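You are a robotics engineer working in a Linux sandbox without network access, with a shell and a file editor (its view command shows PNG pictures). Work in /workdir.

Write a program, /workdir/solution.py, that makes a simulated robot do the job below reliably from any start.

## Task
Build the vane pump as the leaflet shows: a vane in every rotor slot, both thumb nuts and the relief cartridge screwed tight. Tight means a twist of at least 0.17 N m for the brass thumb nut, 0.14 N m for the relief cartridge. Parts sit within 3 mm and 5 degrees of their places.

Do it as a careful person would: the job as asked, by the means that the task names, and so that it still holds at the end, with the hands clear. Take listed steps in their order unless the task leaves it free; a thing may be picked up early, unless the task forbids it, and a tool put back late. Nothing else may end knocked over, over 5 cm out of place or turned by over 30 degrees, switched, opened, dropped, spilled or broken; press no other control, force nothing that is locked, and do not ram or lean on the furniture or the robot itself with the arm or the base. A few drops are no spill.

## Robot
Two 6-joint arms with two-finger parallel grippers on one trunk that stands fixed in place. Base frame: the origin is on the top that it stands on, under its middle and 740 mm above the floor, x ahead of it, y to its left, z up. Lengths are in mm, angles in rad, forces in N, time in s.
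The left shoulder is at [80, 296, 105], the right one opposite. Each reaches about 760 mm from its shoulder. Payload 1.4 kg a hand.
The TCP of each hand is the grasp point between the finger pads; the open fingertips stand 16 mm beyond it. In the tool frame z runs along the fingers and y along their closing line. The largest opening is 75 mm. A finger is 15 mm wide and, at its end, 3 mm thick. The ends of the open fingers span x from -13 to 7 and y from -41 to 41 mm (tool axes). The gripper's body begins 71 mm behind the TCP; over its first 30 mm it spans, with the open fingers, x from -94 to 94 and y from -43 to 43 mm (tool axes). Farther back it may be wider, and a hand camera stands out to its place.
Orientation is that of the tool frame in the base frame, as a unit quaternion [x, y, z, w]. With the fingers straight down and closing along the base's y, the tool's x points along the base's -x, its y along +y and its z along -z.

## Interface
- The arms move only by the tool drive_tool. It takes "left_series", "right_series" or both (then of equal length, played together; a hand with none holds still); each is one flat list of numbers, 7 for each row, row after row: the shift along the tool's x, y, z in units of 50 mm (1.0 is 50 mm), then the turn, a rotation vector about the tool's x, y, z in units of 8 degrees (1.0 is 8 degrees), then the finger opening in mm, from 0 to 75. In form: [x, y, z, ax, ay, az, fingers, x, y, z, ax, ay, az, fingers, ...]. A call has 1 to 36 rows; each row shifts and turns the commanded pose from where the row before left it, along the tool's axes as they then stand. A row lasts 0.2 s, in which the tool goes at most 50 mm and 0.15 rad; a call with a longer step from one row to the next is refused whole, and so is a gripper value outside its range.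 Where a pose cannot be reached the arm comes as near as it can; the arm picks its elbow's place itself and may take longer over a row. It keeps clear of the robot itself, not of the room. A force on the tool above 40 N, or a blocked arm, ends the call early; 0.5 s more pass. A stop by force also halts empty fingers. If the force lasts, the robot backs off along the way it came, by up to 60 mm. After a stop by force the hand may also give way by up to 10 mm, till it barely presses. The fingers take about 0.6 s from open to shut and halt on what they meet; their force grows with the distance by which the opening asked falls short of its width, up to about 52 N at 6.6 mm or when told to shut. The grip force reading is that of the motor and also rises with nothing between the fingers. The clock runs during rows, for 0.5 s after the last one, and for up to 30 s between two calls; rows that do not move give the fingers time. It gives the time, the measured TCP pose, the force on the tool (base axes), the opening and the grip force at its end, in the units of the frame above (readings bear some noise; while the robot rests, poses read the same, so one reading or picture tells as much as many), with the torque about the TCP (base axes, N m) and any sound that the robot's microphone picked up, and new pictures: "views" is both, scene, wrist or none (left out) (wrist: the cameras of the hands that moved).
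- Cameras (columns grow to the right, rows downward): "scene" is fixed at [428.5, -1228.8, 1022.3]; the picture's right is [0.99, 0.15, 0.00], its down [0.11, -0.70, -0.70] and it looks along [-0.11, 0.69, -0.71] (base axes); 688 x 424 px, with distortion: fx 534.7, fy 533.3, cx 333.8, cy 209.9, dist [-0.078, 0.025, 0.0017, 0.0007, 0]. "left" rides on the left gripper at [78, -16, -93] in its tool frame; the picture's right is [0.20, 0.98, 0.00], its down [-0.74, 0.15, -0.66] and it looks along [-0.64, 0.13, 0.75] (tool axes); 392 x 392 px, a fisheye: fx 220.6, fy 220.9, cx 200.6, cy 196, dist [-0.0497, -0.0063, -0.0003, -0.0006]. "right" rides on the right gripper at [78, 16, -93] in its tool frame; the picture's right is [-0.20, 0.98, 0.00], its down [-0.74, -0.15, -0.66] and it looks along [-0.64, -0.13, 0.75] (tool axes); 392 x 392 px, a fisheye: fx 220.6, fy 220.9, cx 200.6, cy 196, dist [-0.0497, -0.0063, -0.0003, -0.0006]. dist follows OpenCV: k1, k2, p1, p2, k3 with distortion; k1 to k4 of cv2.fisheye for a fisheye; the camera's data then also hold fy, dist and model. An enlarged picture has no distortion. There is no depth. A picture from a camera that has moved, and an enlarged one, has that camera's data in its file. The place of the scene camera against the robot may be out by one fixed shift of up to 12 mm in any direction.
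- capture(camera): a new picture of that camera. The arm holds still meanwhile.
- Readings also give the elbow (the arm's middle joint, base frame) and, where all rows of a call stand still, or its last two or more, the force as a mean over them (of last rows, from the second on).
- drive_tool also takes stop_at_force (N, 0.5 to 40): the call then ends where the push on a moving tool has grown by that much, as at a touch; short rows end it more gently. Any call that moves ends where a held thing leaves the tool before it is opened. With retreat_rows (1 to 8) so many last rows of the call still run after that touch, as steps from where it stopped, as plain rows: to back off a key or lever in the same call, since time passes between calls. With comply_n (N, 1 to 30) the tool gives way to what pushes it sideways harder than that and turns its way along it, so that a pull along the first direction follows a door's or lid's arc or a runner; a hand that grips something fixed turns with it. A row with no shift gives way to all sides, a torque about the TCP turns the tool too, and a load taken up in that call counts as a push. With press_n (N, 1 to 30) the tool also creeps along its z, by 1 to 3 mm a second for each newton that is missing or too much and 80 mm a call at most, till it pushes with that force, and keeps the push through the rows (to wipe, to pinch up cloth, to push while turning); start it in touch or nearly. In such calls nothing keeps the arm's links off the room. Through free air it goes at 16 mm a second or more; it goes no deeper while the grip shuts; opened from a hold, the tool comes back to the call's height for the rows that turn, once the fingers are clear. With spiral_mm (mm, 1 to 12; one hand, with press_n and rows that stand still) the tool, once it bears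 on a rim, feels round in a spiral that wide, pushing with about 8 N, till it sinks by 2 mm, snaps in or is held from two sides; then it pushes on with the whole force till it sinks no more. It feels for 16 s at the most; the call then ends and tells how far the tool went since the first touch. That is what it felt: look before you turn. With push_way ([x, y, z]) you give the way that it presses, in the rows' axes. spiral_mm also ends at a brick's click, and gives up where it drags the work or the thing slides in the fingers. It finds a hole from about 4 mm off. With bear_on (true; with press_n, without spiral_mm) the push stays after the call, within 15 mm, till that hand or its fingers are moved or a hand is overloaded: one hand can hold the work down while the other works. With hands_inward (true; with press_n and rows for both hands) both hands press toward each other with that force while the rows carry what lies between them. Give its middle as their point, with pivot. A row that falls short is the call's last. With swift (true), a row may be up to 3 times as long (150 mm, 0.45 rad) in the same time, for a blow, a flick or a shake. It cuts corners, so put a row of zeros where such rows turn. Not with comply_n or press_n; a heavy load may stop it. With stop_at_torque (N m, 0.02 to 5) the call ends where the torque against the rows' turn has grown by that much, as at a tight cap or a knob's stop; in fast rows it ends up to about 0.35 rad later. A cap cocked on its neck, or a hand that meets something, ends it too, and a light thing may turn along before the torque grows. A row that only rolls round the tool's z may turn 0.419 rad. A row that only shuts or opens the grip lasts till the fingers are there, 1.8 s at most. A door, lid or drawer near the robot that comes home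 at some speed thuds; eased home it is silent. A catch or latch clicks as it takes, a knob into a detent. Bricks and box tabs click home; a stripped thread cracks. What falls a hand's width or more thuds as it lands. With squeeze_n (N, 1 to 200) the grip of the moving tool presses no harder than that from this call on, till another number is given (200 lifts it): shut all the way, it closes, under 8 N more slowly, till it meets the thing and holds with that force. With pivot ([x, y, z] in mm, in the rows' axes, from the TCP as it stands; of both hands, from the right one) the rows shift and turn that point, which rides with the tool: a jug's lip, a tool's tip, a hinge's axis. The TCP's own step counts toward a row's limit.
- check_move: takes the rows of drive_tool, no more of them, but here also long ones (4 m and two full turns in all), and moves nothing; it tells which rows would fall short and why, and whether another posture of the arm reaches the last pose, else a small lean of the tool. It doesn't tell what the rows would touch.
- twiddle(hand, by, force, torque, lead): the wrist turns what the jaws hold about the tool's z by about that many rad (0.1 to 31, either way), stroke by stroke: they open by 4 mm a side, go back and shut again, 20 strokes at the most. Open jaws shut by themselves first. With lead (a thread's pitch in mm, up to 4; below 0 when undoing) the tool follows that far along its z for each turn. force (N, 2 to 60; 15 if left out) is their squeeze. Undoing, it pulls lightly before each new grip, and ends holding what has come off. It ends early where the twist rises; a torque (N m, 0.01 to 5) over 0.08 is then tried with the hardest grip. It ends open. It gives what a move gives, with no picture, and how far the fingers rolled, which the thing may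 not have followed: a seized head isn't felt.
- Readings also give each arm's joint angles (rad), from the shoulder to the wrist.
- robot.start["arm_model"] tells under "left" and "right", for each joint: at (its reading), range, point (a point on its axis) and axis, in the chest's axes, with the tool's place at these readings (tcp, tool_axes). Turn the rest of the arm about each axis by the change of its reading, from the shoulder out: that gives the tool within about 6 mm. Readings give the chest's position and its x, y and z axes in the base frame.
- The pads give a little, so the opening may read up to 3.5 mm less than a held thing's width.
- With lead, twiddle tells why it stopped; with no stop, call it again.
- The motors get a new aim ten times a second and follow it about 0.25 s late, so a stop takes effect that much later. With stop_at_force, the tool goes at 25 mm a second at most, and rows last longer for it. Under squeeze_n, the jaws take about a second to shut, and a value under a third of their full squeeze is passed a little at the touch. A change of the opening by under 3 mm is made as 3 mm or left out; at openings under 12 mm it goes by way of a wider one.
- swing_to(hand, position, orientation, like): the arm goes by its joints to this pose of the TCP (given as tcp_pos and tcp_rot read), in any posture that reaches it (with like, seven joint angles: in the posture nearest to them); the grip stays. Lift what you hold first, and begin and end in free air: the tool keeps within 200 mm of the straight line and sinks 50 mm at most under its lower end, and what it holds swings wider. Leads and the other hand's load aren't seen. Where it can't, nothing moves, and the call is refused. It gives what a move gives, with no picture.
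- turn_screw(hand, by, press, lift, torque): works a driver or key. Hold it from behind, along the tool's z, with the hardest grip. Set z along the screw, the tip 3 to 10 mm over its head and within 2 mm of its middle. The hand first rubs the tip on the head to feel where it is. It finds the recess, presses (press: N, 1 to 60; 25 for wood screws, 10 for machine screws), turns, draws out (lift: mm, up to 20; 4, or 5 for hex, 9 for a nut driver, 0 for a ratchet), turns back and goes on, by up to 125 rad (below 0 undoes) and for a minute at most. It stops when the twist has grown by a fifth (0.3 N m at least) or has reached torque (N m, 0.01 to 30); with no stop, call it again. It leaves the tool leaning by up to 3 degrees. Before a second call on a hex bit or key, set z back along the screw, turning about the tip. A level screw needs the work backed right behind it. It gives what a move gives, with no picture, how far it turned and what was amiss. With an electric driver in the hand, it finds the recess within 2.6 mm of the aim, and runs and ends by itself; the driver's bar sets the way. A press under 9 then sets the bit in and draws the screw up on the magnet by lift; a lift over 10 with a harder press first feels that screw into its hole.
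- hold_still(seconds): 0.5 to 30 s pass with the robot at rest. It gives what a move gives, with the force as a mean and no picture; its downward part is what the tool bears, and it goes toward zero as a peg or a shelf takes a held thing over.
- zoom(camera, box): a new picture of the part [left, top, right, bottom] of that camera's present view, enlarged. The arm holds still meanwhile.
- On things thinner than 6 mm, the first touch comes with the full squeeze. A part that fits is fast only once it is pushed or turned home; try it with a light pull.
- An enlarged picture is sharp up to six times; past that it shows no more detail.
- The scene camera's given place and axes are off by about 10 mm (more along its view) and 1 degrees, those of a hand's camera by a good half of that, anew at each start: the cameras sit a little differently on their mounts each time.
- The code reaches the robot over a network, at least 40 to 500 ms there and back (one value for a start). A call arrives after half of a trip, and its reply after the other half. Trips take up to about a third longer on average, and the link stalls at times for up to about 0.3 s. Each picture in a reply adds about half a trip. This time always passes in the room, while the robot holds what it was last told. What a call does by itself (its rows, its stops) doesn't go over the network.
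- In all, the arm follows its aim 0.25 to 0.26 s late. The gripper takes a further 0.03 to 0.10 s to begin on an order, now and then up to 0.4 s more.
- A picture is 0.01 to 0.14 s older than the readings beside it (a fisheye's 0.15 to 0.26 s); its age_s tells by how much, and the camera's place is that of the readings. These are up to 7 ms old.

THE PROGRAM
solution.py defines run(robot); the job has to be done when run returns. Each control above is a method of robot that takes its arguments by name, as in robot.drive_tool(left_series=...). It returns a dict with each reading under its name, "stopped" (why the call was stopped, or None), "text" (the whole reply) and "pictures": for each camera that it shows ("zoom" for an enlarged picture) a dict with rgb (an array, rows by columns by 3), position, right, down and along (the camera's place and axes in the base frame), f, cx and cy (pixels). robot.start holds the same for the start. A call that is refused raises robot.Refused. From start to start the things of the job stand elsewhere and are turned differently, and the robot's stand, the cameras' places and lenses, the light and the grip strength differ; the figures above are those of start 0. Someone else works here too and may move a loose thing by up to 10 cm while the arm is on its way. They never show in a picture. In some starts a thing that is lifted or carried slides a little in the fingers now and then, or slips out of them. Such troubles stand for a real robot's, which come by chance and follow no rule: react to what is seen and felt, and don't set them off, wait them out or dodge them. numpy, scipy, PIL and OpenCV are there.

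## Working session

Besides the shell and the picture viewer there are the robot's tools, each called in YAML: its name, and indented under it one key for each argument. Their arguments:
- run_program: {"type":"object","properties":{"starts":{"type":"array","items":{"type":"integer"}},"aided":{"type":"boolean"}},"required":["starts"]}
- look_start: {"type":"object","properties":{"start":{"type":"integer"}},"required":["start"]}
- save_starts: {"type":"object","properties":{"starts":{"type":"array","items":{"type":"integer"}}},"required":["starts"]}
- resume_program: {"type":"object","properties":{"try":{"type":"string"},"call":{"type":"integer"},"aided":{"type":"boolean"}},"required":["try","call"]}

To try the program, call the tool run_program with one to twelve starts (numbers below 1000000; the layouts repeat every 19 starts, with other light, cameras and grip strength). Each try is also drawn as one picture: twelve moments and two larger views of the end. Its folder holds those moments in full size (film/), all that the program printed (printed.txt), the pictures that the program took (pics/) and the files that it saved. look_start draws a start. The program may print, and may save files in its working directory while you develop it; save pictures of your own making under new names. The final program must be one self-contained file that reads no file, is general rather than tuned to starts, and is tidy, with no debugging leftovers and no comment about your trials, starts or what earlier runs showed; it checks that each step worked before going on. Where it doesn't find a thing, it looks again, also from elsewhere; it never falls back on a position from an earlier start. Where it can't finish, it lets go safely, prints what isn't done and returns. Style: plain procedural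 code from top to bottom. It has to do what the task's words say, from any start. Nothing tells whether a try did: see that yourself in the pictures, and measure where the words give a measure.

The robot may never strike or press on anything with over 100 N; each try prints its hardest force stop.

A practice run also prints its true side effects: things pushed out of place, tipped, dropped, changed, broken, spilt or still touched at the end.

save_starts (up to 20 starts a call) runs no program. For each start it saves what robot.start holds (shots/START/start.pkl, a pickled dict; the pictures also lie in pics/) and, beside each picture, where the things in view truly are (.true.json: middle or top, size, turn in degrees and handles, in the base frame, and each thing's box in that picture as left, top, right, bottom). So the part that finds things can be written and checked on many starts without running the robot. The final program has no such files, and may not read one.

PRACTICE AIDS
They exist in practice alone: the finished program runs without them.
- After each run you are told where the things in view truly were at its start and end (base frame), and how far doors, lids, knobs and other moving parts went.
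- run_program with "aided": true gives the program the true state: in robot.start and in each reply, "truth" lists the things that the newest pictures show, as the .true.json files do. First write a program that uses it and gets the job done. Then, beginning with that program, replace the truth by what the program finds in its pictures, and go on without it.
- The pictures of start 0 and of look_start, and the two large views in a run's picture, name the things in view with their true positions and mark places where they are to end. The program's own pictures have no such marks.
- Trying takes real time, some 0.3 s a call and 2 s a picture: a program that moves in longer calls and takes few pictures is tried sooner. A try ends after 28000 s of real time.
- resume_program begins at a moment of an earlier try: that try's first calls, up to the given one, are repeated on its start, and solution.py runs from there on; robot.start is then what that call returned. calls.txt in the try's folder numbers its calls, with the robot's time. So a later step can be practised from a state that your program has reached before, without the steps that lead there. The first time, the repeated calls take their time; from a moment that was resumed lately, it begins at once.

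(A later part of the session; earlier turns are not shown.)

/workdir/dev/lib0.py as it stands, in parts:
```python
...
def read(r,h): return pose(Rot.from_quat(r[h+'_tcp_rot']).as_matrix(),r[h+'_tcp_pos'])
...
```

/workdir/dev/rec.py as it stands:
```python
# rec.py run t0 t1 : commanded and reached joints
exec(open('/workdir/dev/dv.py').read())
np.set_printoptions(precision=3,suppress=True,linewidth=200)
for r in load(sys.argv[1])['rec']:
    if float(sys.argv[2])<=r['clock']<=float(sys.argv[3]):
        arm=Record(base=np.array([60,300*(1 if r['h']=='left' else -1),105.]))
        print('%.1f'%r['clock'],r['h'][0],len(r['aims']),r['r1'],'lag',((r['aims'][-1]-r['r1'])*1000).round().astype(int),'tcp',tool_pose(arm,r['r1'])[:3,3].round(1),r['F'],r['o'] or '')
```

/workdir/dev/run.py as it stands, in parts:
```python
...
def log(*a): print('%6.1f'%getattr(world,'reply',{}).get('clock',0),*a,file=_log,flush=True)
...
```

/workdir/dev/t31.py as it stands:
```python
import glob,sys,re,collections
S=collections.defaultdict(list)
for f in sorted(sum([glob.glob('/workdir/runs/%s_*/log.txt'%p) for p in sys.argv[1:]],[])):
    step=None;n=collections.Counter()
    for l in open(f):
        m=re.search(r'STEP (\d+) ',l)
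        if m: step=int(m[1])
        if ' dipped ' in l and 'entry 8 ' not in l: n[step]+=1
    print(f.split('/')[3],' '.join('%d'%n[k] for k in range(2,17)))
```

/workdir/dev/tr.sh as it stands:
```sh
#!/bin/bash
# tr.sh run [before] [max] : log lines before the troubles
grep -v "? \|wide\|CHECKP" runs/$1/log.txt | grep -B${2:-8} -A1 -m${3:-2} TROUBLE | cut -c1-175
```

```bash
cd /workdir; dev/tr.sh 043_start152 9 4; echo ======; dev/tr.sh 043_start162 8 3
```

```text
 190.3 lowered [-0.27  0.08  0.15 -0.02  0.   -0.  ] [3.5, 1.6, 3.6]
 194.2 #54 pump r f339 score 0.60 len 4355 [-0.04 -0.52 -0.39 -0.23  0.13 -0.11]
 194.2 #55 seated rotor r f797 score 0.56 len 4352 [-0.15  1.1   0.17  0.05  0.07 -0.39]
 194.2 STEP 4 stack ['cam ring', 52.0]
 194.2 plan cam ring tilt 0.0 [ 0.72  0.4   1.74  1.    0.01 -1.38] [ 0.27  0.13  1.87  1.15  0.   -1.07]
 203.2 #56 cam ring r f489 score 0.52 len 3091 [-1.81 -3.82  0.21  0.12  0.02  0.86]
 206.2 #57 cam ring r f447 score 0.46 len 3347 [-0.26  0.29 -0.3   0.16  0.01  0.03]
 210.9 picked cam ring miss 1.1 [-0.6   0.99 -0.78 -0.01 -0.    0.  ] width 59.5 51.7
 213.9 #58 held cam ring r f435 score 0.50 len 3284 [-0.03 -0.04  0.25  0.17  0.1   0.03]
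 219.1 TROUBLE the right arm was stopped: stopped in row 8 (right hand): the held thing left the tool; the commanded pose is now the measured one
 219.1     send:757 < send:2402 < follow:987 < sweep:997 < travel:1012 < carry_over:1747 < fit_part:2087 < stack:2098 < attempt:2331
--
 674.5 #165 pump l f485 score 0.44 len 4230 [-2.45  0.32 -0.53  0.39  0.61  0.1 ]
 679.2 #166 pump l f442 score 0.50 len 3456 [-0.37 -1.77  0.03 -0.24  0.3   0.07]
 684.7 #167 pump l f448 score 0.48 len 4340 [-2.17  0.99 -0.61  0.17  0.31  0.07]
 696.5 #168 pump l f452 score 0.47 len 4256 [-1.74 -0.36 -0.22  0.28  0.34  0.07]
 707.9 #169 cover l f649 score 0.60 len 1311 [ 0.34 -0.05 -6.01 -0.11  0.11 -0.14]
 707.9 relay cover left tilt 10.000000000000028 60 [-1.17 -0.2   2.45  1.05  0.09 -0.59] [164.69 -20.27   0.  ]
 722.5 #170 cover l f560 score 0.68 len 1480 [-2.   -3.27  3.07  0.17 -0.6  -0.12]
 725.0 SHORT left [-1.18 -0.21  2.38  1.13  0.08 -0.55] [  26.91   40.53   96.51 -116.91   15.44  -29.56] ["left hand out of reach, approached as far as the arm can: row 1 (ro
 726.8 #171 cover l f569 score 0.64 len 1610 [-1.73 -0.73 -0.   -0.03 -0.04 -0.07]
 726.8 TROUBLE the left hand is far from where it was sent
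 726.8     settle:1062 < pick:1672 < relay:1967 < fetch:1991 < fit_part:2081 < stack:2098 < attempt:2331
 747.8 #172 cover r f636 score 0.56 len 1332 [ 6.31  5.34  3.47  0.52 -0.16  0.44]
 763.4 #173 cover l f653 score 0.59 len 1313 [-1.26 -1.26 -6.08 -0.55  0.42 -0.19]
 763.4 relay cover left tilt 0.0 60 [-1.06 -0.39  2.52  1.02 -0.01 -0.71] [164.63 -19.31   0.  ]
 778.0 SHORT left [-1.06 -0.42  2.35  1.23 -0.02 -0.68] [ -0.28  16.44  67.89 -76.44  -6.73 -12.07] ["left hand out of reach, approached as far as the arm can: row 34 (row 34:
 781.0 #174 cover l f586 score 0.65 len 1535 [-4.25 -3.38  1.47 -0.44 -0.09 -0.2 ]
 782.2 SHORT left [-1.05 -0.43  2.42  1.15 -0.01 -0.68] [ -18.37   59.94   66.98 -102.83   16.7    24.06] ["left hand out of reach, approached as far as the arm can: row 1 (ro
 782.2 ANCHOR [-1.05 -0.43  2.42  1.15 -0.01 -0.68] it found no way there; nothing moved
 784.2 SHORT left [-1.05 -0.43  2.42  1.15 -0.01 -0.68] [ -18.4    84.77  134.45 -191.59   16.7    24.08] ["left hand out of reach, approached as far as the arm can: row 1 (ro
 786.0 #175 cover l f643 score 0.63 len 1725 [ 0.19  0.17  0.11  0.17  0.08 -0.  ]
 786.0 TROUBLE the left hand is far from where it was sent
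 786.0     settle:1062 < pick:1672 < relay:1967 < fetch:1991 < fit_part:2081 < stack:2098 < attempt:2331
--
 903.4 STEP 14 fit_nut [-40.0]
 908.1 #190 thumb nut r f1094 score 0.41 len 1442 [ 5.54 -2.7  -1.68 -0.31  0.15  0.11]
 908.1 plan thumb nut tilt 0.0 [-0.3   0.38  1.79  0.97 -0.01  0.11] [0.58 0.17 1.69 1.28 0.   0.2 ]
 912.2 #191 thumb nut r f1462 score 0.55 len 2752 [ 1.06  0.07  0.82  0.13 -0.06  0.34]
 915.3 #192 thumb nut r f1462 score 0.55 len 3287 [-0.87  0.88 -0.8   0.23  0.3  -0.18]
 917.7 picked thumb nut miss 0.5 [-0.09  0.05 -0.38 -0.   -0.   -0.  ] width 23.2 52.1
 920.7 #193 held thumb nut r f1459 score 0.58 len 2771 [ 0.14 -0.12 -0.07 -0.09 -0.04 -0.14]
 928.6 #194 held thumb nut r f1462 score 0.58 len 2737 [-0.37  0.29  0.22  0.47  0.77 -3.06]
 928.6 #195 pump r f221 score 0.48 len 3493 [-1.24 -2.1   0.17 -0.14  0.63  0.01]
 928.6 TROUBLE the seat of the thumb nut is out of reach
 928.6     line_up:1755 < offer:1777 < start_nut:2259 < fit_nut:2274 < attempt:2331
======
 165.0 #33 pump l f457 score 0.45 len 4780 [ 0.81  1.85  0.61  0.1  -0.07  0.02]
 175.5 #34 pump l f457 score 0.48 len 4968 [ 0.57 -1.45 -0.12 -0.2   0.05  0.19]
 180.9 #35 pump l f460 score 0.45 len 5377 [ 2.48 -0.08  1.33 -0.11 -0.47 -0.08]
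 187.2 #36 pump l f374 score 0.40 len 5011 [-1.73 -0.49 -0.96  0.1   0.07 -0.09]
 200.0 #37 pump l f450 score 0.42 len 5416 [-0.73 -1.84 -0.39 -0.2   0.05  0.13]
 218.1 STEP 2 stack ['port plate', 44.0]
 234.7 #42 port plate r f544 score 0.61 len 2086 [ 1.33  2.62  2.47 -0.04 -0.66  0.2 ]
 234.7 plan port plate tilt 0.0 [ 1.7  -0.28  2.46  0.96  0.01  0.65] [0.68 0.09 1.95 1.1  0.   0.89]
 251.0 TROUBLE the right arm fell short
 251.0     travel:1019 < pick:1661 < fetch:1990 < fit_part:2081 < stack:2098 < attempt:2331
 258.1 plan port plate tilt 0.0 [ 1.7  -0.28  2.46  0.96  0.01  0.65] [0.68 0.09 1.95 1.1  0.   0.89]
 275.2 TROUBLE the right arm fell short
 275.2     travel:1019 < pick:1661 < fetch:1990 < fit_part:2081 < stack:2098 < attempt:2331
--
1724.4 #250 held relief cartridge r f1350 score 0.70 len 2242 [-0.12  0.04 -0.07 -0.02  0.03  0.01]
1724.4 #251 pump r f317 score 0.55 len 2391 [-1.06  1.22 -0.95 -0.48  0.13 -0.3 ]
1731.9 lined miss 0.8 [18.34 -0.2   0.35 -0.01  0.01  0.02] moved 16.7
1731.9 #252 held relief cartridge r f1353 score 0.69 len 2248 [ 0.12 -0.04  0.07 -0.   -0.01 -0.01]
1731.9 #253 pump r f296 score 0.54 len 2354 [-0.72  1.13 -0.86 -0.43  0.13 -0.3 ]
1731.9 lined miss 0.9 [18.37 -0.39  0.08 -0.01  0.01  0.02] moved 0.0
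1735.7 dipped [12.52 -0.26 -0.03 -0.02 -0.03 -0.03] entry 14.7 [-2.1, 1.3, 1.8]
1737.3 lowered [11.92 -1.54  0.9  -0.05 -0.07 -0.08] [-1.8, -2.2, 6.2]
1739.2 TROUBLE the relief cartridge does not go into its place
1739.2     fit_part:2092 < fit_cartridge:2281 < attempt:2331
```

```bash
cd /workdir; sed -n '/^ 928.6 TROUBLE/,+14p' runs/043_start152/log.txt | cut -c1-170; echo ====; sed -n '/^ 786.0 TROUBLE/,+22p' runs/043_start152/log.txt | cut -c1-170; echo ====; sed -n '/^ 275.2 TROUBLE/,+14p' runs/043_start162/log.txt | cut -c1-200;  sed -n '/^ 234.7 plan/,+10p' runs/043_start162/log.txt | cut -c1-400; echo; sed -n '/STEP 16/,$p' runs/043_start162/log.txt | grep -v "held\|pump r" | cut -c1-170 | head -70
```

```text
 928.6 TROUBLE the seat of the thumb nut is out of reach
 928.6     line_up:1755 < offer:1777 < start_nut:2259 < fit_nut:2274 < attempt:2331
 940.7 #196 held thumb nut r f1449 score 0.58 len 2735 [-0.05  0.06  0.16 -0.04 -0.06  0.03]
 944.4 dip 6.432310019849723 -0.5077954512278318 [-1.5, -2.4, 1.1]
 945.8 dip -0.5077954512278318 -1.0261639401992149 [-2.5, -2.6, 5.7]
 947.2 dip -1.0261639401992149 -1.1326890362936801 [-2.5, -2.8, 6.3]
 947.2 set down [-2.92  2.85 -1.13  0.04  0.05 -0.  ]
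 950.5 plan thumb nut tilt 0.0 [0.9  0.24 1.98 0.98 0.   0.15] [0.57 0.17 1.69 1.29 0.01 0.21]
 953.7 #197 thumb nut r f1449 score 0.51 len 2676 [ -1.67   0.97   1.29  -1.62  -2.63 -10.01]
 956.7 #198 thumb nut r f1462 score 0.55 len 3171 [ 2.1  -1.64 -1.2  -0.06 -0.19  0.14]
 960.3 picked thumb nut miss 1.0 [-0.48 -0.13  0.51  0.    0.    0.  ] width 23.2 52.0
 963.0 #199 held thumb nut r f1462 score 0.60 len 2680 [-0.06  0.03  1.24  0.05  0.08 -5.07]
 969.6 #200 held thumb nut r f1439 score 0.60 len 2622 [-0.03  0.03  0.06  0.01  0.04  0.01]
 969.6 #201 pump r f221 score 0.48 len 3558 [-1.3  -0.41  0.37  0.18  0.65  0.05]
 973.2 lined miss 0.3 [-0.03 -0.06 11.22 -0.01  0.01  0.01] moved 24.6
====
 786.0 TROUBLE the left hand is far from where it was sent
 786.0     settle:1062 < pick:1672 < relay:1967 < fetch:1991 < fit_part:2081 < stack:2098 < attempt:2331
 786.0 ANCHOR [-1.05 -0.43  2.42  1.15 -0.01 -0.68] it found no way there; nothing moved
 809.8 #176 cover r f636 score 0.53 len 1362 [ 5.3   4.06  4.66  0.99 -0.57  0.26]
 817.5 relay cover right tilt 35.00000000000003 60 [1.31 0.57 1.55 0.47 0.33 0.46] [164.63 -19.19   0.  ]
 841.1 #177 cover r f835 score 0.47 len 1825 [ 1.83  2.85 -0.87 -0.82  0.24 -0.05]
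 844.3 #178 cover r f722 score 0.40 len 1919 [-0.01  0.92  0.37  0.16 -0.1   0.19]
 852.3 picked cover miss 0.5 [-0.52 -0.2  -0.24  0.01  0.01 -0.01] width 58.3 52.1
 855.3 #179 held cover r f698 score 0.41 len 1835 [-1.22 -1.05 -0.47 -0.33  0.18 -0.4 ]
 859.1 #180 held cover r f688 score 0.46 len 1808 [-0.03  0.05  0.07  0.04 -0.1  -0.1 ]
 862.4 dip 4.356141161858368 1.9996844766500352 [-1.7, -3.8, 2.1]
 863.8 dip 1.9996844766500352 1.1012869318161371 [-2.2, -5.5, 7.7]
 863.8 set down [8.05 3.91 1.1  0.01 0.   0.  ]
 867.1 plan cover tilt 0.0 [ 1.17  0.36  1.8   0.98  0.01 -0.38] [ 0.27  0.12  1.8   1.22  0.01 -1.07]
 872.7 #181 cover r f490 score 0.70 len 1486 [-3.29 -1.62 -0.74  0.15  0.41  0.26]
 875.7 #182 cover r f476 score 0.59 len 1738 [ 0.79  0.32 -0.94  0.15 -0.46  0.21]
 878.6 picked cover miss 0.8 [ 1.03 -0.19 -0.09  0.   -0.   -0.  ] width 58.9 51.7
 881.3 #183 held cover r f458 score 0.62 len 1672 [-0.02 -0.05  0.16 -0.45  0.03  0.01]
 887.5 #184 held cover r f457 score 0.52 len 1621 [-0.17  0.07 -5.91  0.08 -0.14 -0.03]
 887.5 #185 pump r f359 score 0.51 len 3490 [ 0.53 -0.17 -1.31 -0.11 -0.01  0.2 ]
 895.3 lined miss 0.7 [-0.22 -0.27 23.07  0.01 -0.   -0.  ] moved 10.0
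 895.3 #186 held cover r f467 score 0.53 len 1655 [ 0.07  0.01 -0.26  0.07 -0.19 -0.03]
 895.3 #187 pump r f352 score 0.47 len 3690 [ 0.69  0.22 -1.19 -0.03 -0.   -0.07]
====
 275.2 TROUBLE the right arm fell short
 275.2     travel:1019 < pick:1661 < fetch:1990 < fit_part:2081 < stack:2098 < attempt:2331
 282.1 plan port plate tilt 0.0 [ 1.7  -0.28  2.46  0.96  0.01  0.65] [0.68 0.09 1.95 1.1  0.   0.89]
 291.4 #43 port plate r f562 score 0.51 len 3037 [ 1.03 -0.25 -0.06  0.26 -0.08 -0.08]
 295.4 #44 port plate r f531 score 0.51 len 3284 [ 0.86 -0.21 -0.51 -0.05 -0.02  0.21]
 301.9 picked port plate miss 0.2 [-0.   -0.12 -0.33  0.   -0.    0.  ] width 59.0 59.5
 305.3 #45 held port plate r f513 score 0.57 len 3195 [ 0.4   0.04 -0.15  0.05 -0.04 -0.2 ]
 310.8 #46 held port plate r f515 score 0.56 len 3212 [ 0.    0.01  0.    0.01 -0.02 -0.  ]
 310.8 #47 pump r f244 score 0.53 len 3407 [-1.35  0.28  0.04  0.05  0.09 -0.01]
 319.1 lined miss 0.6 [-0.   -0.2  55.11 -0.02 -0.01  0.  ] moved 22.9
 319.1 #48 held port plate r f515 score 0.55 len 3212 [ 0.    0.    0.    0.01  0.   -0.  ]
 319.1 #49 pump r f231 score 0.53 len 3328 [-1.52  0.73 -0.06  0.    0.14 -0.04]
 326.0 lined miss 1.0 [-0.15  0.44 54.61 -0.02 -0.01  0.  ] moved 1.1
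 327.7 dipped [-0.97  1.43 44.38  0.01  0.02  0.  ] entry 51.599999999999994 [-2.5, -1.4, -2.1]
 329.4 lowered [ 0.03  0.53 25.44  0.01  0.01  0.  ] [1.0, 2.0, -0.6]
 234.7 plan port plate tilt 0.0 [ 1.7  -0.28  2.46  0.96  0.01  0.65] [0.68 0.09 1.95 1.1  0.   0.89]
 251.0 TROUBLE the right arm fell short
 251.0     travel:1019 < pick:1661 < fetch:1990 < fit_part:2081 < stack:2098 < attempt:2331
 258.1 plan port plate tilt 0.0 [ 1.7  -0.28  2.46  0.96  0.01  0.65] [0.68 0.09 1.95 1.1  0.   0.89]
 275.2 TROUBLE the right arm fell short
 275.2     travel:1019 < pick:1661 < fetch:1990 < fit_part:2081 < stack:2098 < attempt:2331
 282.1 plan port plate tilt 0.0 [ 1.7  -0.28  2.46  0.96  0.01  0.65] [0.68 0.09 1.95 1.1  0.   0.89]
 291.4 #43 port plate r f562 score 0.51 len 3037 [ 1.03 -0.25 -0.06  0.26 -0.08 -0.08]
 295.4 #44 port plate r f531 score 0.51 len 3284 [ 0.86 -0.21 -0.51 -0.05 -0.02  0.21]
 301.9 picked port plate miss 0.2 [-0.   -0.12 -0.33  0.   -0.    0.  ] width 59.0 59.5
 305.3 #45 held port plate r f513 score 0.57 len 3195 [ 0.4   0.04 -0.15  0.05 -0.04 -0.2 ]

1597.9 STEP 16 fit_cartridge []
1604.4 #221 relief cartridge r f758 score 0.48 len 1305 [-4.7   3.36 -0.28  4.54 -1.5  -0.59]
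1604.4 #222 cartridge holder r f601 score 0.85 len 1000 [ 1.69 -2.28 -0.21  0.52  0.22  1.05]
1604.4 plan relief cartridge tilt 35.00000000000003 [-0.54  0.59  1.46  1.06  0.58  1.51] [-0.51  0.36  2.17  1.22  0.8  -0.79]
1613.7 #223 relief cartridge r f1391 score 0.47 len 2696 [  0.01  -0.84   0.13 -13.68   0.96   0.9 ]
1618.1 #224 relief cartridge r f1423 score 0.51 len 2772 [  0.09   1.04  -0.56 -13.59  -0.01   0.17]
1623.1 picked relief cartridge miss 0.6 [ 0.46  0.45 -0.02  0.   -0.   -0.01] width 24.2 60.5
1644.2 lined miss 1.0 [19.06 -0.19  0.01 -0.    0.01  0.02] moved 24.3
1647.8 lined miss 0.6 [18.79 -0.26  0.16 -0.    0.01  0.03] moved 1.9
1651.2 lined miss 0.6 [18.53 -0.8   0.3  -0.01  0.01  0.02] moved 2.4
1651.2 lined miss 0.7 [19.26 -0.71  0.2  -0.01  0.01  0.02] moved 0.0
1654.8 dipped [12.58 -0.62 -0.57 -0.02 -0.03 -0.04] entry 14.7 [-1.7, 0.8, 4.2]
1656.6 lowered [12.13 -2.14  0.68 -0.04 -0.07 -0.09] [-1.9, -2.4, 6.2]
1667.7 lined miss 0.6 [18.83 -0.59 -0.   -0.01  0.01  0.02] moved 16.5
1667.7 lined miss 0.5 [18.92 -0.63  0.14 -0.01  0.01  0.02] moved 0.0
1671.6 dipped [12.32 -0.19 -0.41 -0.02 -0.03 -0.04] entry 14.7 [-1.8, 0.1, 3.8]
1673.3 lowered [11.7  -1.49  0.98 -0.04 -0.06 -0.08] [-1.8, -2.8, 5.3]
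1682.8 lined miss 0.9 [19.07 -0.58  0.08 -0.    0.01  0.02] moved 14.1
1687.5 lined miss 1.0 [18.85 -1.08  0.46  0.    0.01  0.02] moved 1.3
1689.3 dipped [12.43 -0.25 -0.23 -0.01 -0.03 -0.03] entry 14.7 [-2.6, 1.0, 3.3]
1691.0 lowered [11.86 -1.46  0.78 -0.03 -0.07 -0.08] [-2.3, -2.5, 5.2]
1701.6 lined miss 0.8 [18.77 -0.43  0.02 -0.01  0.01  0.02] moved 15.6
1701.6 lined miss 0.6 [18.72 -0.62  0.08 -0.01  0.01  0.02] moved 0.0
1705.4 dipped [12.44 -0.18 -0.41 -0.01 -0.03 -0.03] entry 14.7 [-2.1, 0.8, 4.1]
1707.1 lowered [11.84 -1.51  0.6  -0.04 -0.07 -0.08] [-2.5, -2.5, 5.4]
1715.5 lined miss 0.7 [19.07 -0.65  0.24 -0.    0.01  0.02] moved 14.7
1715.5 lined miss 0.9 [19.25 -0.86  0.25 -0.    0.01  0.02] moved 0.0
1719.5 dipped [12.73 -0.51  0.04 -0.01 -0.03 -0.04] entry 14.7 [-2.9, 0.2, 4.3]
1721.2 lowered [11.96 -1.82  1.22 -0.04 -0.07 -0.08] [-2.5, -1.6, 4.9]
1731.9 lined miss 0.8 [18.34 -0.2   0.35 -0.01  0.01  0.02] moved 16.7
1731.9 lined miss 0.9 [18.37 -0.39  0.08 -0.01  0.01  0.02] moved 0.0
1735.7 dipped [12.52 -0.26 -0.03 -0.02 -0.03 -0.03] entry 14.7 [-2.1, 1.3, 1.8]
1737.3 lowered [11.92 -1.54  0.9  -0.05 -0.07 -0.08] [-1.8, -2.2, 6.2]
1739.2 TROUBLE the relief cartridge does not go into its place
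1739.2     fit_part:2092 < fit_cartridge:2281 < attempt:2331
1757.3 dip 7.325656482030126 0.8470210662719708 [-1.9, 0.5, -0.3]
1759.0 dip 0.8470210662719708 -0.0681083816135093 [-4.4, 0.8, 3.9]
1760.6 dip -0.0681083816135093 -0.5162865117657383 [-7.6, 0.8, 6.0]
1760.6 set down [-1.57 -0.14 -0.52 -0.01 -0.03 -0.  ]
1765.2 plan relief cartridge tilt 35.00000000000003 [-0.23 -0.36  2.56  0.37  0.13  0.19] [-0.5   0.35  2.18  1.22  0.8  -0.81]
1770.5 #255 relief cartridge r f1244 score 0.53 len 2495 [  0.11   0.32   0.88 -12.26   2.32   0.07]
1774.7 #256 relief cartridge r f1442 score 0.57 len 2718 [ -0.27  -0.28  -0.36 -13.    -0.03   0.2 ]
1782.3 picked relief cartridge miss 0.9 [ 1.7   0.45  0.51  0.   -0.    0.  ] width 24.2 59.7
1801.1 lined miss 0.7 [18.12 -0.89  0.54 -0.01  0.01  0.03] moved 15.3
1807.2 lined miss 1.0 [18.57 -0.91 -0.24 -0.    0.02  0.03] moved 3.1
1807.2 lined miss 0.9 [18.36 -0.97 -0.12 -0.    0.01  0.03] moved 0.0
1811.2 dipped [12.15 -0.49 -1.1  -0.01 -0.02 -0.02] entry 14.7 [-2.6, -0.9, 4.1]
1812.9 lowered [11.91 -1.51  0.17 -0.03 -0.05 -0.06] [-2.9, -2.9, 5.9]
1821.5 lined miss 0.8 [18.7  -1.12  0.23 -0.01  0.01  0.02] moved 19.2
1828.7 lined miss 0.4 [18.11 -0.77  0.19 -0.01  0.02  0.02] moved 5.6
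1828.7 lined miss 0.6 [17.86 -0.8   0.22 -0.01  0.02  0.01] moved 0.0
1832.6 dipped [ 9.17 -0.18 -0.15 -0.01 -0.01 -0.03] entry 14.7 [-1.0, 0.5, 1.4]
1834.3 lowered [ 4.12  0.16  0.01 -0.   -0.01 -0.03] [-2.9, 1.6, 1.5]
1838.5 #271 seated relief cartridge r f1462 score 0.68 len 2204 [ -0.53  -0.15   4.67  -0.15   0.12 -11.99]
1846.2 #273 seated relief cartridge r f1220 score 0.46 len 2209 [ 0.52  0.1   3.93  0.1  -0.14  5.98]
1852.0 #274 relief cartridge r f1223 score 0.51 len 2471 [-1.18 -0.72 -0.02 -0.02  0.15  0.31]
1859.7 stroke False 3.90526421904919 [-0.2, -0.16, 0.07] [4.1, -1.3, 0.5]
1868.9 #275 relief cartridge r f1204 score 0.50 len 2801 [ 0.49  0.21 -0.66  0.06  0.07 -5.49]
1876.7 stroke False 3.2438083147089394 [-0.11, -0.08, 0.04] [3.2, -1.9, 1.6]
1885.7 #276 relief cartridge r f1198 score 0.51 len 2692 [ 0.21 -0.25 -0.45  0.04 -0.05 -5.67]
1895.6 stroke True 2.7971761615747077 [0.05, -0.29, 0.06] [2.7, -0.1, 0.9]
1904.9 #277 relief cartridge r f1193 score 0.53 len 2466 [-0.   -0.06 -0.27 -0.14 -0.04 -6.35]
1915.5 stroke True 2.5308584173963915 [-0.12, -0.07, 0.07] [3.5, -1.6, 2.1]
1924.6 #278 relief cartridge r f1184 score 0.51 len 2772 [ 0.13  0.31 -0.19  0.08 -0.04 -5.86]
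1934.8 stroke True 2.3388469177291107 [-0.15, -0.06, 0.11] [4.2, -0.2, 1.0]
1943.6 #279 relief cartridge r f1184 score 0.52 len 2724 [-0.07 -0.2  -0.54 -0.1   0.   -5.59]
1953.2 stroke True 1.7971286646206686 [-0.16, -0.05, 0.06] [2.7, -1.3, 2.4]
1962.2 #280 relief cartridge r f1189 score 0.51 len 2472 [-0.44 -0.02 -0.49  0.17  0.19 -5.73]
1972.3 stroke True 1.3103737491073915 [-0.19, 0.06, 0.07] [4.2, -1.1, 1.9]
1981.4 #281 relief cartridge r f1186 score 0.51 len 2768 [ 0.09  0.9  -0.9   0.09 -0.12 -6.39]
```

```bash
cd /workdir; python dev/t31.py 043; for d in runs/043_*; do echo $d $(tail -3 $d/log.txt | head -1 | cut -c1-8); done
```

```text
043_start152 1 1 1 1 1 1 1 1 1 1 1 1 1 1 1
043_start153 1 1 1 1 1 1 1 1 1 1 1 1 1 1 1
043_start154 1 1 1 1 1 1 1 1 1 1 1 1 1 1 1
043_start155 1 1 1 1 1 1 1 1 1 1 1 1 1 1 2
043_start156 1 2 1 1 1 1 1 1 1 1 1 1 1 1 3
043_start157 1 1 1 1 1 1 1 1 1 1 1 1 1 1 2
043_start159 1 1 1 1 1 1 1 1 1 1 1 1 1 1 1
043_start160 1 2 1 1 1 1 1 1 1 1 1 1 1 1 0
043_start161 1 1 1 1 1 1 1 1 1 1 1 1 1 1 1
043_start162 1 1 1 1 1 1 1 1 1 1 1 1 1 1 8
043_start163 1 1 1 1 1 1 1 1 1 1 1 1 1 1 1
043_start164 1 1 1 1 1 1 1 1 1 1 1 1 1 1 1
runs/043_start152 1899.0 C
runs/043_start153 2418.8 C
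runs/043_start154 1874.3 C
runs/043_start155 2239.1 C
runs/043_start156 2249.1 C
runs/043_start157 1761.3 C
runs/043_start159 2190.5 C
runs/043_start160 2175.8 C
runs/043_start161 2025.3 C
runs/043_start162 2100.3 C
runs/043_start163 1973.7 C
runs/043_start164 1503.2 C
```

```bash
cd /workdir; cat > dev/t50.py <<'P'
import glob,re,sys
for d in sorted(glob.glob('runs/0[34]*_start*')):
    if int(d[5:8])<33: continue
    try: L=open(d+'/log.txt').read().split('\n')
    except: continue
    on=False; plan='';lined=None
    for i,l in enumerate(L):
        if 'STEP' in l: on='fit_cartridge' in l
        if not on: continue
        if ' plan relief' in l: plan=re.sub(r'\s+',' ',l.split('tilt')[1]); plan=plan.split('[')[0][:4]+plan.split('] ')[1]
        if ' lined ' in l: lined=l[l.index('['):l.index(']')+1]
        if ' dipped ' in l:
            dip=l[l.index('['):l.index(']')+1]
            low=[x for x in L[i+1:i+4] if ' lowered ' in x]
            low=low[-1][low[-1].index('['):low[-1].index(']')+1] if low else ''
            h=float((low or dip).strip('[]').split()[0])
            print(d[5:].ljust(13),'OK ' if h<8.4 else 'no ',plan.ljust(42),lined,dip,low[:20])
P
python dev/t50.py
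```

```text
033_start100  OK   35.[ 0.29 -0.2 2.53 -0.14 0.08 0.06]      [18.6  -0.07  0.19 -0.01 -0.01 -0.  ] [ 9.97 -0.1   0.15 -0.01  0.02 -0.  ] [ 4.94 -0.17  0.33 -
033_start102  OK   44.[-0.34 0.46 1.85 1.15 0.75 -1.12]      [17.97 -0.87  0.12 -0.    0.01  0.02] [ 7.78  0.1  -0.24 -0.   -0.01 -0.02] 
033_start103  OK   35.[-0.16 0.37 2.08 0.91 0.94 -1.3 ]      [18.1  -0.17  0.18 -0.    0.    0.01] [12.36  0.4  -0.82 -0.   -0.02 -0.02] [ 6.57  0.16 -0.99 -
033_start106  OK   44.[-1.15 0.45 1.85 1.2 0.73 -1.07]       [19.   -0.74  0.3  -0.    0.    0.01] [10.56  0.07 -0.11 -0.   -0.01 -0.01] [ 5.07 -0.22 -0.11 -
033_start108  OK   35.[ 0.34 -0.36 2.63 -0.09 0.04 0.02]     [17.1   0.24 -0.1   0.01 -0.    0.  ] [8.81 0.2  0.23 0.01 0.02 0.  ] [4.33 0.18 0.19 0.01
033_start111  OK   44.[-1.09 0.47 1.84 1.12 0.76 -1.16]      [17.22 -1.    0.23 -0.    0.01  0.01] [ 9.48 -0.45 -0.09 -0.   -0.   -0.01] [ 6.14 -0.52 -0.09 -
033_start112  OK   35.[-0.36 0.59 1.8 1.23 0.87 -0.98]       [17.5  -0.74  0.06 -0.01 -0.    0.  ] [ 9.29 -0.19 -0.41 -0.01 -0.02 -0.03] [ 5.13 -0.03 -0.59 -
033_start113  OK   35.[ 0. -0.42 2.62 0.01 0.31 0.22]        [19.65  0.02 -0.12 -0.01 -0.01  0.  ] [ 6.49  0.25  0.23 -0.01  0.03 -0.01] 
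033_start130  OK   44.[-1.09 0.47 1.84 1.11 0.76 -1.16]      [17.11 -0.27  0.96  0.01 -0.01  0.02] [11.08  0.33  0.73  0.01 -0.01 -0.01] [ 5.75  0.13  1.02  
033_start95   no   35.[-0.36 0.59 1.78 1.24 0.87 -0.99]      [17.65 -0.33  0.13 -0.01  0.    0.  ] [12.45 -0.29 -0.29 -0.01 -0.01 -0.02] [12.09 -0.63 -0.89 -
033_start95   no   35.[-0.36 0.59 1.78 1.24 0.87 -0.99]      [18.08 -0.47 -0.12 -0.    0.    0.02] [12.53  0.32 -0.53 -0.   -0.01 -0.  ] [11.94 -0.06 -0.78 -
033_start95   no   35.[-0.36 0.59 1.78 1.24 0.87 -0.99]      [18.89 -0.82 -0.1  -0.    0.    0.01] [12.23 -0.1  -0.82 -0.01 -0.01 -0.01] [11.77 -0.61 -0.62 -
033_start95   OK   35.[-0.36 0.59 1.78 1.24 0.87 -0.99]      [17.72 -0.52 -0.15  0.    0.    0.01] [11.11  0.43 -0.6   0.   -0.   -0.01] [ 5.88  0.25 -0.91  
033_start99   OK   35.[-0. -0.38 2.63 -0.02 0.32 0.23]       [17.36 -0.09  0.11  0.01 -0.01  0.  ] [ 9.22  0.34  1.41  0.01  0.01 -0.  ] [ 2.89  0.6   1.8   
038_start134  OK   35.[ 0.72 -0.71 2.75 0.17 -0.26 -0.2 ]    [18.88  0.64 -0.76  0.   -0.01  0.  ] [ 8.41  0.32 -0.23  0.    0.03  0.02] [ 4.27  0.25  0.1  -
038_start135  no   35.[-0.51 0.37 2.17 1.21 0.8 -0.8 ]       [18.11  0.89 -0.4   0.01  0.    0.01] [13.38  0.26 -0.8   0.01 -0.02 -0.02] 
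038_start135  no   35.[-0.51 0.37 2.17 1.21 0.8 -0.8 ]       [17.41  0.76  0.22 -0.    0.    0.01] [12.5   0.33 -0.06 -0.   -0.02 -0.01] [11.85 -0.62  0.38 -
038_start135  no   35.[-0.51 0.37 2.17 1.21 0.8 -0.8 ]       [19.    0.7  -0.06  0.01  0.    0.01] [13.88  0.01 -0.63 -0.   -0.03 -0.02] 
038_start135  no   35.[-0.51 0.37 2.17 1.21 0.8 -0.8 ]       [19.18  0.42 -0.08  0.   -0.01  0.01] [13.27 -0.02 -0.1  -0.   -0.03 -0.02] 
038_start135  no   35.[-0.51 0.37 2.17 1.21 0.8 -0.8 ]       [19.21  0.42 -0.27  0.   -0.    0.01] [13.64 -0.05 -0.1  -0.01 -0.03 -0.02] 
038_start135  no   35.[-0.51 0.37 2.17 1.21 0.8 -0.8 ]       [17.71  0.25  0.19 -0.    0.    0.01] [12.88 -0.4  -0.3  -0.   -0.02 -0.02] [12.24 -1.33  0.69 -
038_start135  no   35.[-0.49 0.36 2.17 1.2 0.8 -0.83]        [18.2   0.25 -0.26 -0.    0.    0.01] [12.97  0.18 -0.27 -0.01 -0.02 -0.02] [12.24 -0.62 -0.22 -
038_start135  no   35.[-0.49 0.36 2.17 1.2 0.8 -0.83]        [18.36 -0.09  0.19 -0.    0.    0.01] [12.84 -0.3  -0.48 -0.01 -0.02 -0.02] [12.09 -1.15  0.33 -
038_start135  no   35.[-0.49 0.36 2.17 1.2 0.8 -0.83]        [18.11  0.51 -0.29 -0.01  0.    0.  ] [13.38  0.19 -0.76 -0.01 -0.02 -0.02] 
038_start135  no   35.[-0.49 0.36 2.17 1.2 0.8 -0.83]        [17.92  0.22 -0.04 -0.    0.    0.01] [12.75  0.04 -0.33 -0.   -0.01 -0.01] [12.3  -1.05  0.07 -
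038_start135  no   35.[-0.49 0.36 2.17 1.2 0.8 -0.83]        [18.28  0.04 -0.08  0.   -0.    0.  ] [13.34 -0.16 -0.67 -0.   -0.02 -0.03] 
038_start135  no   35.[-0.49 0.36 2.17 1.2 0.8 -0.83]        [18.64  0.27 -0.41 -0.01  0.    0.  ] [13.54 -0.1  -0.8  -0.01 -0.02 -0.02] 
038_start135  OK   35.[-0.5 0.36 2.17 1.2 0.8 -0.82]         [18.11  0.77 -0.17  0.01  0.01  0.01] [12.61  0.49 -0.63  0.   -0.02 -0.02] [ 7.7  -1.07  0.29 -
038_start137  OK   35.[ 0.01 -0.37 2.63 -0.05 0.31 0.22]     [18.25 -0.08 -0.76  0.01 -0.01  0.  ] [ 5.84  0.39  0.28  0.01  0.03 -0.01] 
038_start140  OK   44.[-0.35 0.46 1.84 1.16 0.75 -1.13]      [17.74 -0.04  0.25 -0.    0.01  0.02] [ 8.98  0.49  0.05 -0.    0.   -0.01] [ 3.91 -0.38  0.39  
038_start142  no   35.[-0.06 0.46 2. 1.24 0.84 -0.87]        [18.15 -0.25  0.11 -0.    0.01  0.02] [12.47 -0.09 -0.56 -0.01 -0.02 -0.01] [11.69 -0.81 -0.41 -
038_start142  no   35.[-0.06 0.46 2. 1.24 0.84 -0.87]        [18.21 -0.09  0.06 -0.    0.01  0.01] [12.83 -0.03 -0.8  -0.01 -0.01 -0.02] [12.26 -0.89 -0.31 -
038_start142  no   35.[-0.06 0.46 2. 1.24 0.84 -0.87]        [18.59 -0.64 -0.31 -0.01  0.01  0.01] [12.7  -0.02 -1.27 -0.01 -0.01 -0.02] [12.08 -0.9  -0.45 -
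038_start142  no   35.[-0.06 0.46 2. 1.24 0.84 -0.87]        [18.22 -0.37  0.24  0.    0.01  0.02] [12.23  0.17 -0.76  0.   -0.02 -0.01] [11.88 -0.63  0.   -
038_start142  no   35.[-0.06 0.46 2. 1.24 0.84 -0.87]        [18.83 -0.79  0.17 -0.    0.    0.02] [12.59  0.27 -0.76 -0.01 -0.01 -0.02] [11.85 -0.72 -0.35 -
038_start142  OK   35.[-0.06 0.46 2. 1.24 0.84 -0.87]        [18.28 -0.8   0.4   0.    0.    0.02] [12.26 -0.27 -0.45 -0.   -0.02 -0.02] [ 4.28  0.21 -0.43  
038_start143  no   35.[-0.5 0.37 2.18 1.21 0.8 -0.8 ]        [18.32  0.58 -0.75 -0.    0.    0.01] [13.6   0.2  -1.5  -0.01 -0.02 -0.01] 
038_start143  OK   35.[-0.5 0.37 2.18 1.21 0.8 -0.8 ]        [18.21  0.2  -0.19 -0.01  0.01  0.01] [ 8.39 -0.34  0.09 -0.   -0.01 -0.01] [ 4.93 -0.23  0.34 -
038_start144  OK   44.[-1.15 0.45 1.84 1.21 0.74 -1.07]      [17.47 -0.19  0.26 -0.    0.    0.02] [ 8.22  0.45 -0.01  0.   -0.01 -0.  ] 
038_start145  OK   35.[-0.17 0.48 1.94 0.95 0.94 -1.29]      [18.55 -0.97 -0.11 -0.01 -0.    0.01] [ 9.56 -0.6  -0.18 -0.01 -0.   -0.02] [ 4.47 -0.52  0.2   
038_start148  OK   35.[ 0.31 -0.38 2.62 -0.06 0.05 0.03]     [17.95  0.09 -1.09  0.   -0.   -0.  ] [ 7.73  0.28 -0.02  0.    0.03 -0.01] 
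038_start149  no   44.[-1.08 0.47 1.84 1.12 0.76 -1.16]      [19.4  -0.58  0.38 -0.01 -0.    0.01] [13.72 -0.21 -0.34 -0.01 -0.01 -0.01] 
038_start149  no   44.[-1.08 0.47 1.84 1.12 0.76 -1.16]      [18.1  -0.41 -0.09 -0.    0.01  0.01] [13.41 -0.22 -0.49 -0.   -0.   -0.01] 
038_start149  OK   44.[-1.08 0.47 1.84 1.12 0.76 -1.16]      [17.66 -0.41  0.27 -0.    0.01  0.02] [ 9.64  0.59 -0.09 -0.    0.   -0.01] [ 7.09  0.21  0.02 -
038_start151  OK   35.[-0. -0.4 2.64 -0.02 0.32 0.23]        [19.34  0.03 -0.57 -0.   -0.01  0.  ] [ 6.42  0.7   0.59 -0.    0.03 -0.01] 
039_start142  OK   35.[-0.06 0.46 2. 1.24 0.84 -0.87]        [18.61 -0.15  0.32  0.    0.01  0.02] [12.07 -0.07 -0.07 -0.   -0.02 -0.02] [ 6.34 -0.92  0.03 -
043_start152  OK   35.[ 0.01 -0.36 2.62 -0.05 0.3 0.22]      [18.55 -0.02 -0.85  0.   -0.01  0.01] [ 5.79  0.35  0.19  0.    0.03 -0.01] 
043_start153  OK   35.[ 0.71 -0.69 2.77 0.13 -0.25 -0.2 ]    [17.03  0.49 -1.    0.01 -0.01  0.  ] [ 6.92  0.26 -0.35  0.01  0.03  0.01] 
043_start154  OK   35.[-0.51 0.36 2.16 1.23 0.8 -0.8 ]       [18.48 -0.82  0.58 -0.01  0.01  0.02] [ 7.81  0.09 -0.02 -0.01 -0.01 -0.02] 
043_start155  no   35.[-0.01 -0.37 2.62 -0.04 0.31 0.23]     [18.3  -0.49 -1.09  0.01 -0.01  0.01] [12.92 -0.22 -0.31  0.01  0.01  0.  ] [12.52 -0.1  -3.44  
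043_start155  OK   35.[-0.01 -0.37 2.62 -0.04 0.31 0.23]     [18.6  -0.38 -1.18 -0.01 -0.01  0.01] [12.25 -0.04 -0.43 -0.01  0.01 -0.  ] [ 3.87  0.41  0.77 -
043_start156  no   35.[-0. -0.37 2.63 -0.04 0.32 0.23]       [18.38  0.17 -0.68 -0.02 -0.01  0.  ] [12.49  0.98 -0.28 -0.02  0.01 -0.  ] [11.73 -0.06 -2.59 -
043_start156  no   35.[-0. -0.37 2.63 -0.04 0.32 0.23]       [17.22 -0.38 -1.09 -0.02 -0.01  0.01] [12.39 -0.17 -0.59 -0.02  0.01 -0.  ] [12.35 -0.44 -3.11 -
043_start156  OK   35.[-0. -0.37 2.63 -0.04 0.32 0.23]       [19.2  -0.2  -1.02 -0.02 -0.01  0.01] [ 6.77  0.56  0.38 -0.02  0.02 -0.01] 
043_start157  no   35.[ 0.28 -0.19 2.53 -0.15 0.09 0.06]     [18.98  0.09 -0.66  0.   -0.02  0.  ] [13.72  0.35 -1.03  0.   -0.   -0.  ] 
043_start157  OK   35.[ 0.28 -0.19 2.53 -0.15 0.09 0.06]     [18.22  0.01 -0.8  -0.   -0.01 -0.  ] [10.14  0.27 -0.13 -0.    0.01 -0.01] [ 4.75  0.33  0.13 -
043_start159  OK   44.[-0.35 0.47 1.83 1.16 0.75 -1.11]      [18.23  0.12  0.38  0.01 -0.    0.02] [12.18  0.55  0.49  0.01 -0.01 -0.  ] [ 6.09  0.1   1.02  
043_start161  OK   35.[-0.05 0.47 1.99 1.24 0.83 -0.87]      [18.37 -0.84  0.12 -0.    0.02  0.02] [10.54 -0.19 -0.22 -0.    0.   -0.01] [ 6.62 -0.28 -0.2  -
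043_start162  no   35.[-0.51 0.36 2.17 1.22 0.8 -0.79]       [19.26 -0.71  0.2  -0.01  0.01  0.02] [12.58 -0.62 -0.57 -0.02 -0.03 -0.04] [12.13 -2.14  0.68 -
043_start162  no   35.[-0.51 0.36 2.17 1.22 0.8 -0.79]       [18.92 -0.63  0.14 -0.01  0.01  0.02] [12.32 -0.19 -0.41 -0.02 -0.03 -0.04] [11.7  -1.49  0.98 -
043_start162  no   35.[-0.51 0.36 2.17 1.22 0.8 -0.79]       [18.85 -1.08  0.46  0.    0.01  0.02] [12.43 -0.25 -0.23 -0.01 -0.03 -0.03] [11.86 -1.46  0.78 -
043_start162  no   35.[-0.51 0.36 2.17 1.22 0.8 -0.79]       [18.72 -0.62  0.08 -0.01  0.01  0.02] [12.44 -0.18 -0.41 -0.01 -0.03 -0.03] [11.84 -1.51  0.6  -
043_start162  no   35.[-0.51 0.36 2.17 1.22 0.8 -0.79]       [19.25 -0.86  0.25 -0.    0.01  0.02] [12.73 -0.51  0.04 -0.01 -0.03 -0.04] [11.96 -1.82  1.22 -
043_start162  no   35.[-0.51 0.36 2.17 1.22 0.8 -0.79]       [18.37 -0.39  0.08 -0.01  0.01  0.02] [12.52 -0.26 -0.03 -0.02 -0.03 -0.03] [11.92 -1.54  0.9  -
043_start162  no   35.[-0.5 0.35 2.18 1.22 0.8 -0.81]        [18.36 -0.97 -0.12 -0.    0.01  0.03] [12.15 -0.49 -1.1  -0.01 -0.02 -0.02] [11.91 -1.51  0.17 -
043_start162  OK   35.[-0.5 0.35 2.18 1.22 0.8 -0.81]        [17.86 -0.8   0.22 -0.01  0.02  0.01] [ 9.17 -0.18 -0.15 -0.01 -0.01 -0.03] [ 4.12  0.16  0.01 -
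043_start163  OK   44.[-1.15 0.46 1.84 1.19 0.74 -1.07]      [18.78 -0.62 -0.14 -0.    0.    0.02] [ 9.28  0.22 -0.52 -0.   -0.01 -0.02] [ 5.4  -0.19 -0.28 -
043_start164  OK   35.[-0.17 0.47 1.94 0.96 0.94 -1.29]      [18.32 -0.3  -0.3   0.    0.01  0.01] [12.09  0.32 -0.89  0.   -0.   -0.01] [ 4.72  0.54 -0.94  
```

```bash
cd /workdir; python dev/rec.py 043_start162 234 292 | cut -c1-230 | head -50; cat dev/t41.py | head -40
```

```text
234.7 r 25 [ 1.547 -0.466  2.241  1.325  0.03   0.765] lag [ 13   1  13 -14 -12   0] tcp [  88.7 -169.   107.6] [1.0, 1.8, 2.3] 
240.5 r 5 [ 1.691 -0.333  2.319  1.155  0.021  0.656] lag [ 10  23  25 -71  27 -22] tcp [  65.6 -150.8   69.8] [4.0, -1.2, 13.1] 
244.5 r 3 [ 1.693 -0.331  2.317  1.156  0.019  0.654] lag [  8  21  26 -72  29 -20] tcp [  65.5 -150.8   69.9] [2.8, 0.5, 10.4] 
248.5 r 3 [ 1.687 -0.325  2.316  1.159  0.019  0.653] lag [ -6  15  28 -75  29 -19] tcp [  66.4 -151.2   69.6] [0.6, -0.3, 11.1] 
258.1 r 6 [ 1.682 -0.346  2.185  1.307  0.019  0.649] lag [ -1  -4 -17  11  11  -8] tcp [  67.  -151.9  105.7] [-1.0, -0.4, -2.4] 
264.6 r 4 [ 1.697 -0.319  2.313  1.156  0.03   0.638] lag [  4  10  31 -72  18  -4] tcp [  62.5 -150.5   69.2] [1.0, 3.1, 12.4] 
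268.6 r 3 [ 1.685 -0.34   2.319  1.152  0.037  0.654] lag [ -5   2  24 -68  11   5] tcp [  63.5 -150.5   70.2] [-1.0, 2.7, 8.5] 
272.6 r 3 [ 1.686 -0.33   2.318  1.153  0.037  0.648] lag [ -5  21  26 -68  11 -15] tcp [  63.4 -150.6   69.2] [-0.1, -0.1, 12.7] 
282.1 r 6 [ 1.681 -0.346  2.185  1.304  0.037  0.644] lag [  0  -9 -16   9  10  -9] tcp [  64.1 -151.6  105.2] [-1.1, -0.5, -3.3] 
291.4 r 4 [ 1.698 -0.308  2.325  1.1    0.039  0.649] lag [  3  -2  18 -16   9  10] tcp [  60.  -141.2   62.9] [0.4, 0.2, 2.0] 
__name__='x'
exec(open('/workdir/dev/t21.py').read())
NUT2=Record(**{**vars(NUT),'tilts':TILTS,'turns':(0,PI),'drop':0.})
LC2=Record(**{**vars(LYING_CARTRIDGE),'drop':0.})
for n in (0,3,11,2):
  for k,a in [(k,-75) for k in FALLEN]+[(NUT2,75),(FALLEN[0],75),(LC2,75)]:
    setup(n);arm=world.main;t0=time.time()
    thing=loose(k)[-1];thing.kind=k;thing.rest=k.rest;T0=thing.T
    tipped=lying(k,a*DEG,0)
    seats=[levelled(seat,tipped.rest)@tipped.turned for ways in islice(free_seats(arm,thing),6) for seat in ways]
    onward=onward_grasps(thing,Record(T=np.eye(4)),seats);t1=time.time()-t0
    out=[]
    for yaw in range(0,360,60):
        thing.T=levelled(T0,k.rest)@rot_z(yaw*DEG)
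        c=next(takes(arm,thing,thing.T,onward),None)
        if c: out.append(str(tl(c.G)))
        else:
            r=min(filter(None,[plan_relay(m,thing,onward,False) for m in world.arms]),key=lambda p:p.price,default=None) if onward else None
            out.append('R' if r else '-')
    print(n,k.name,k.rolls,a,'onward',[tl(g.G) for g in onward],'%.1fs'%t1,out,'%.0fs'%(time.time()-t0),flush=True)
```

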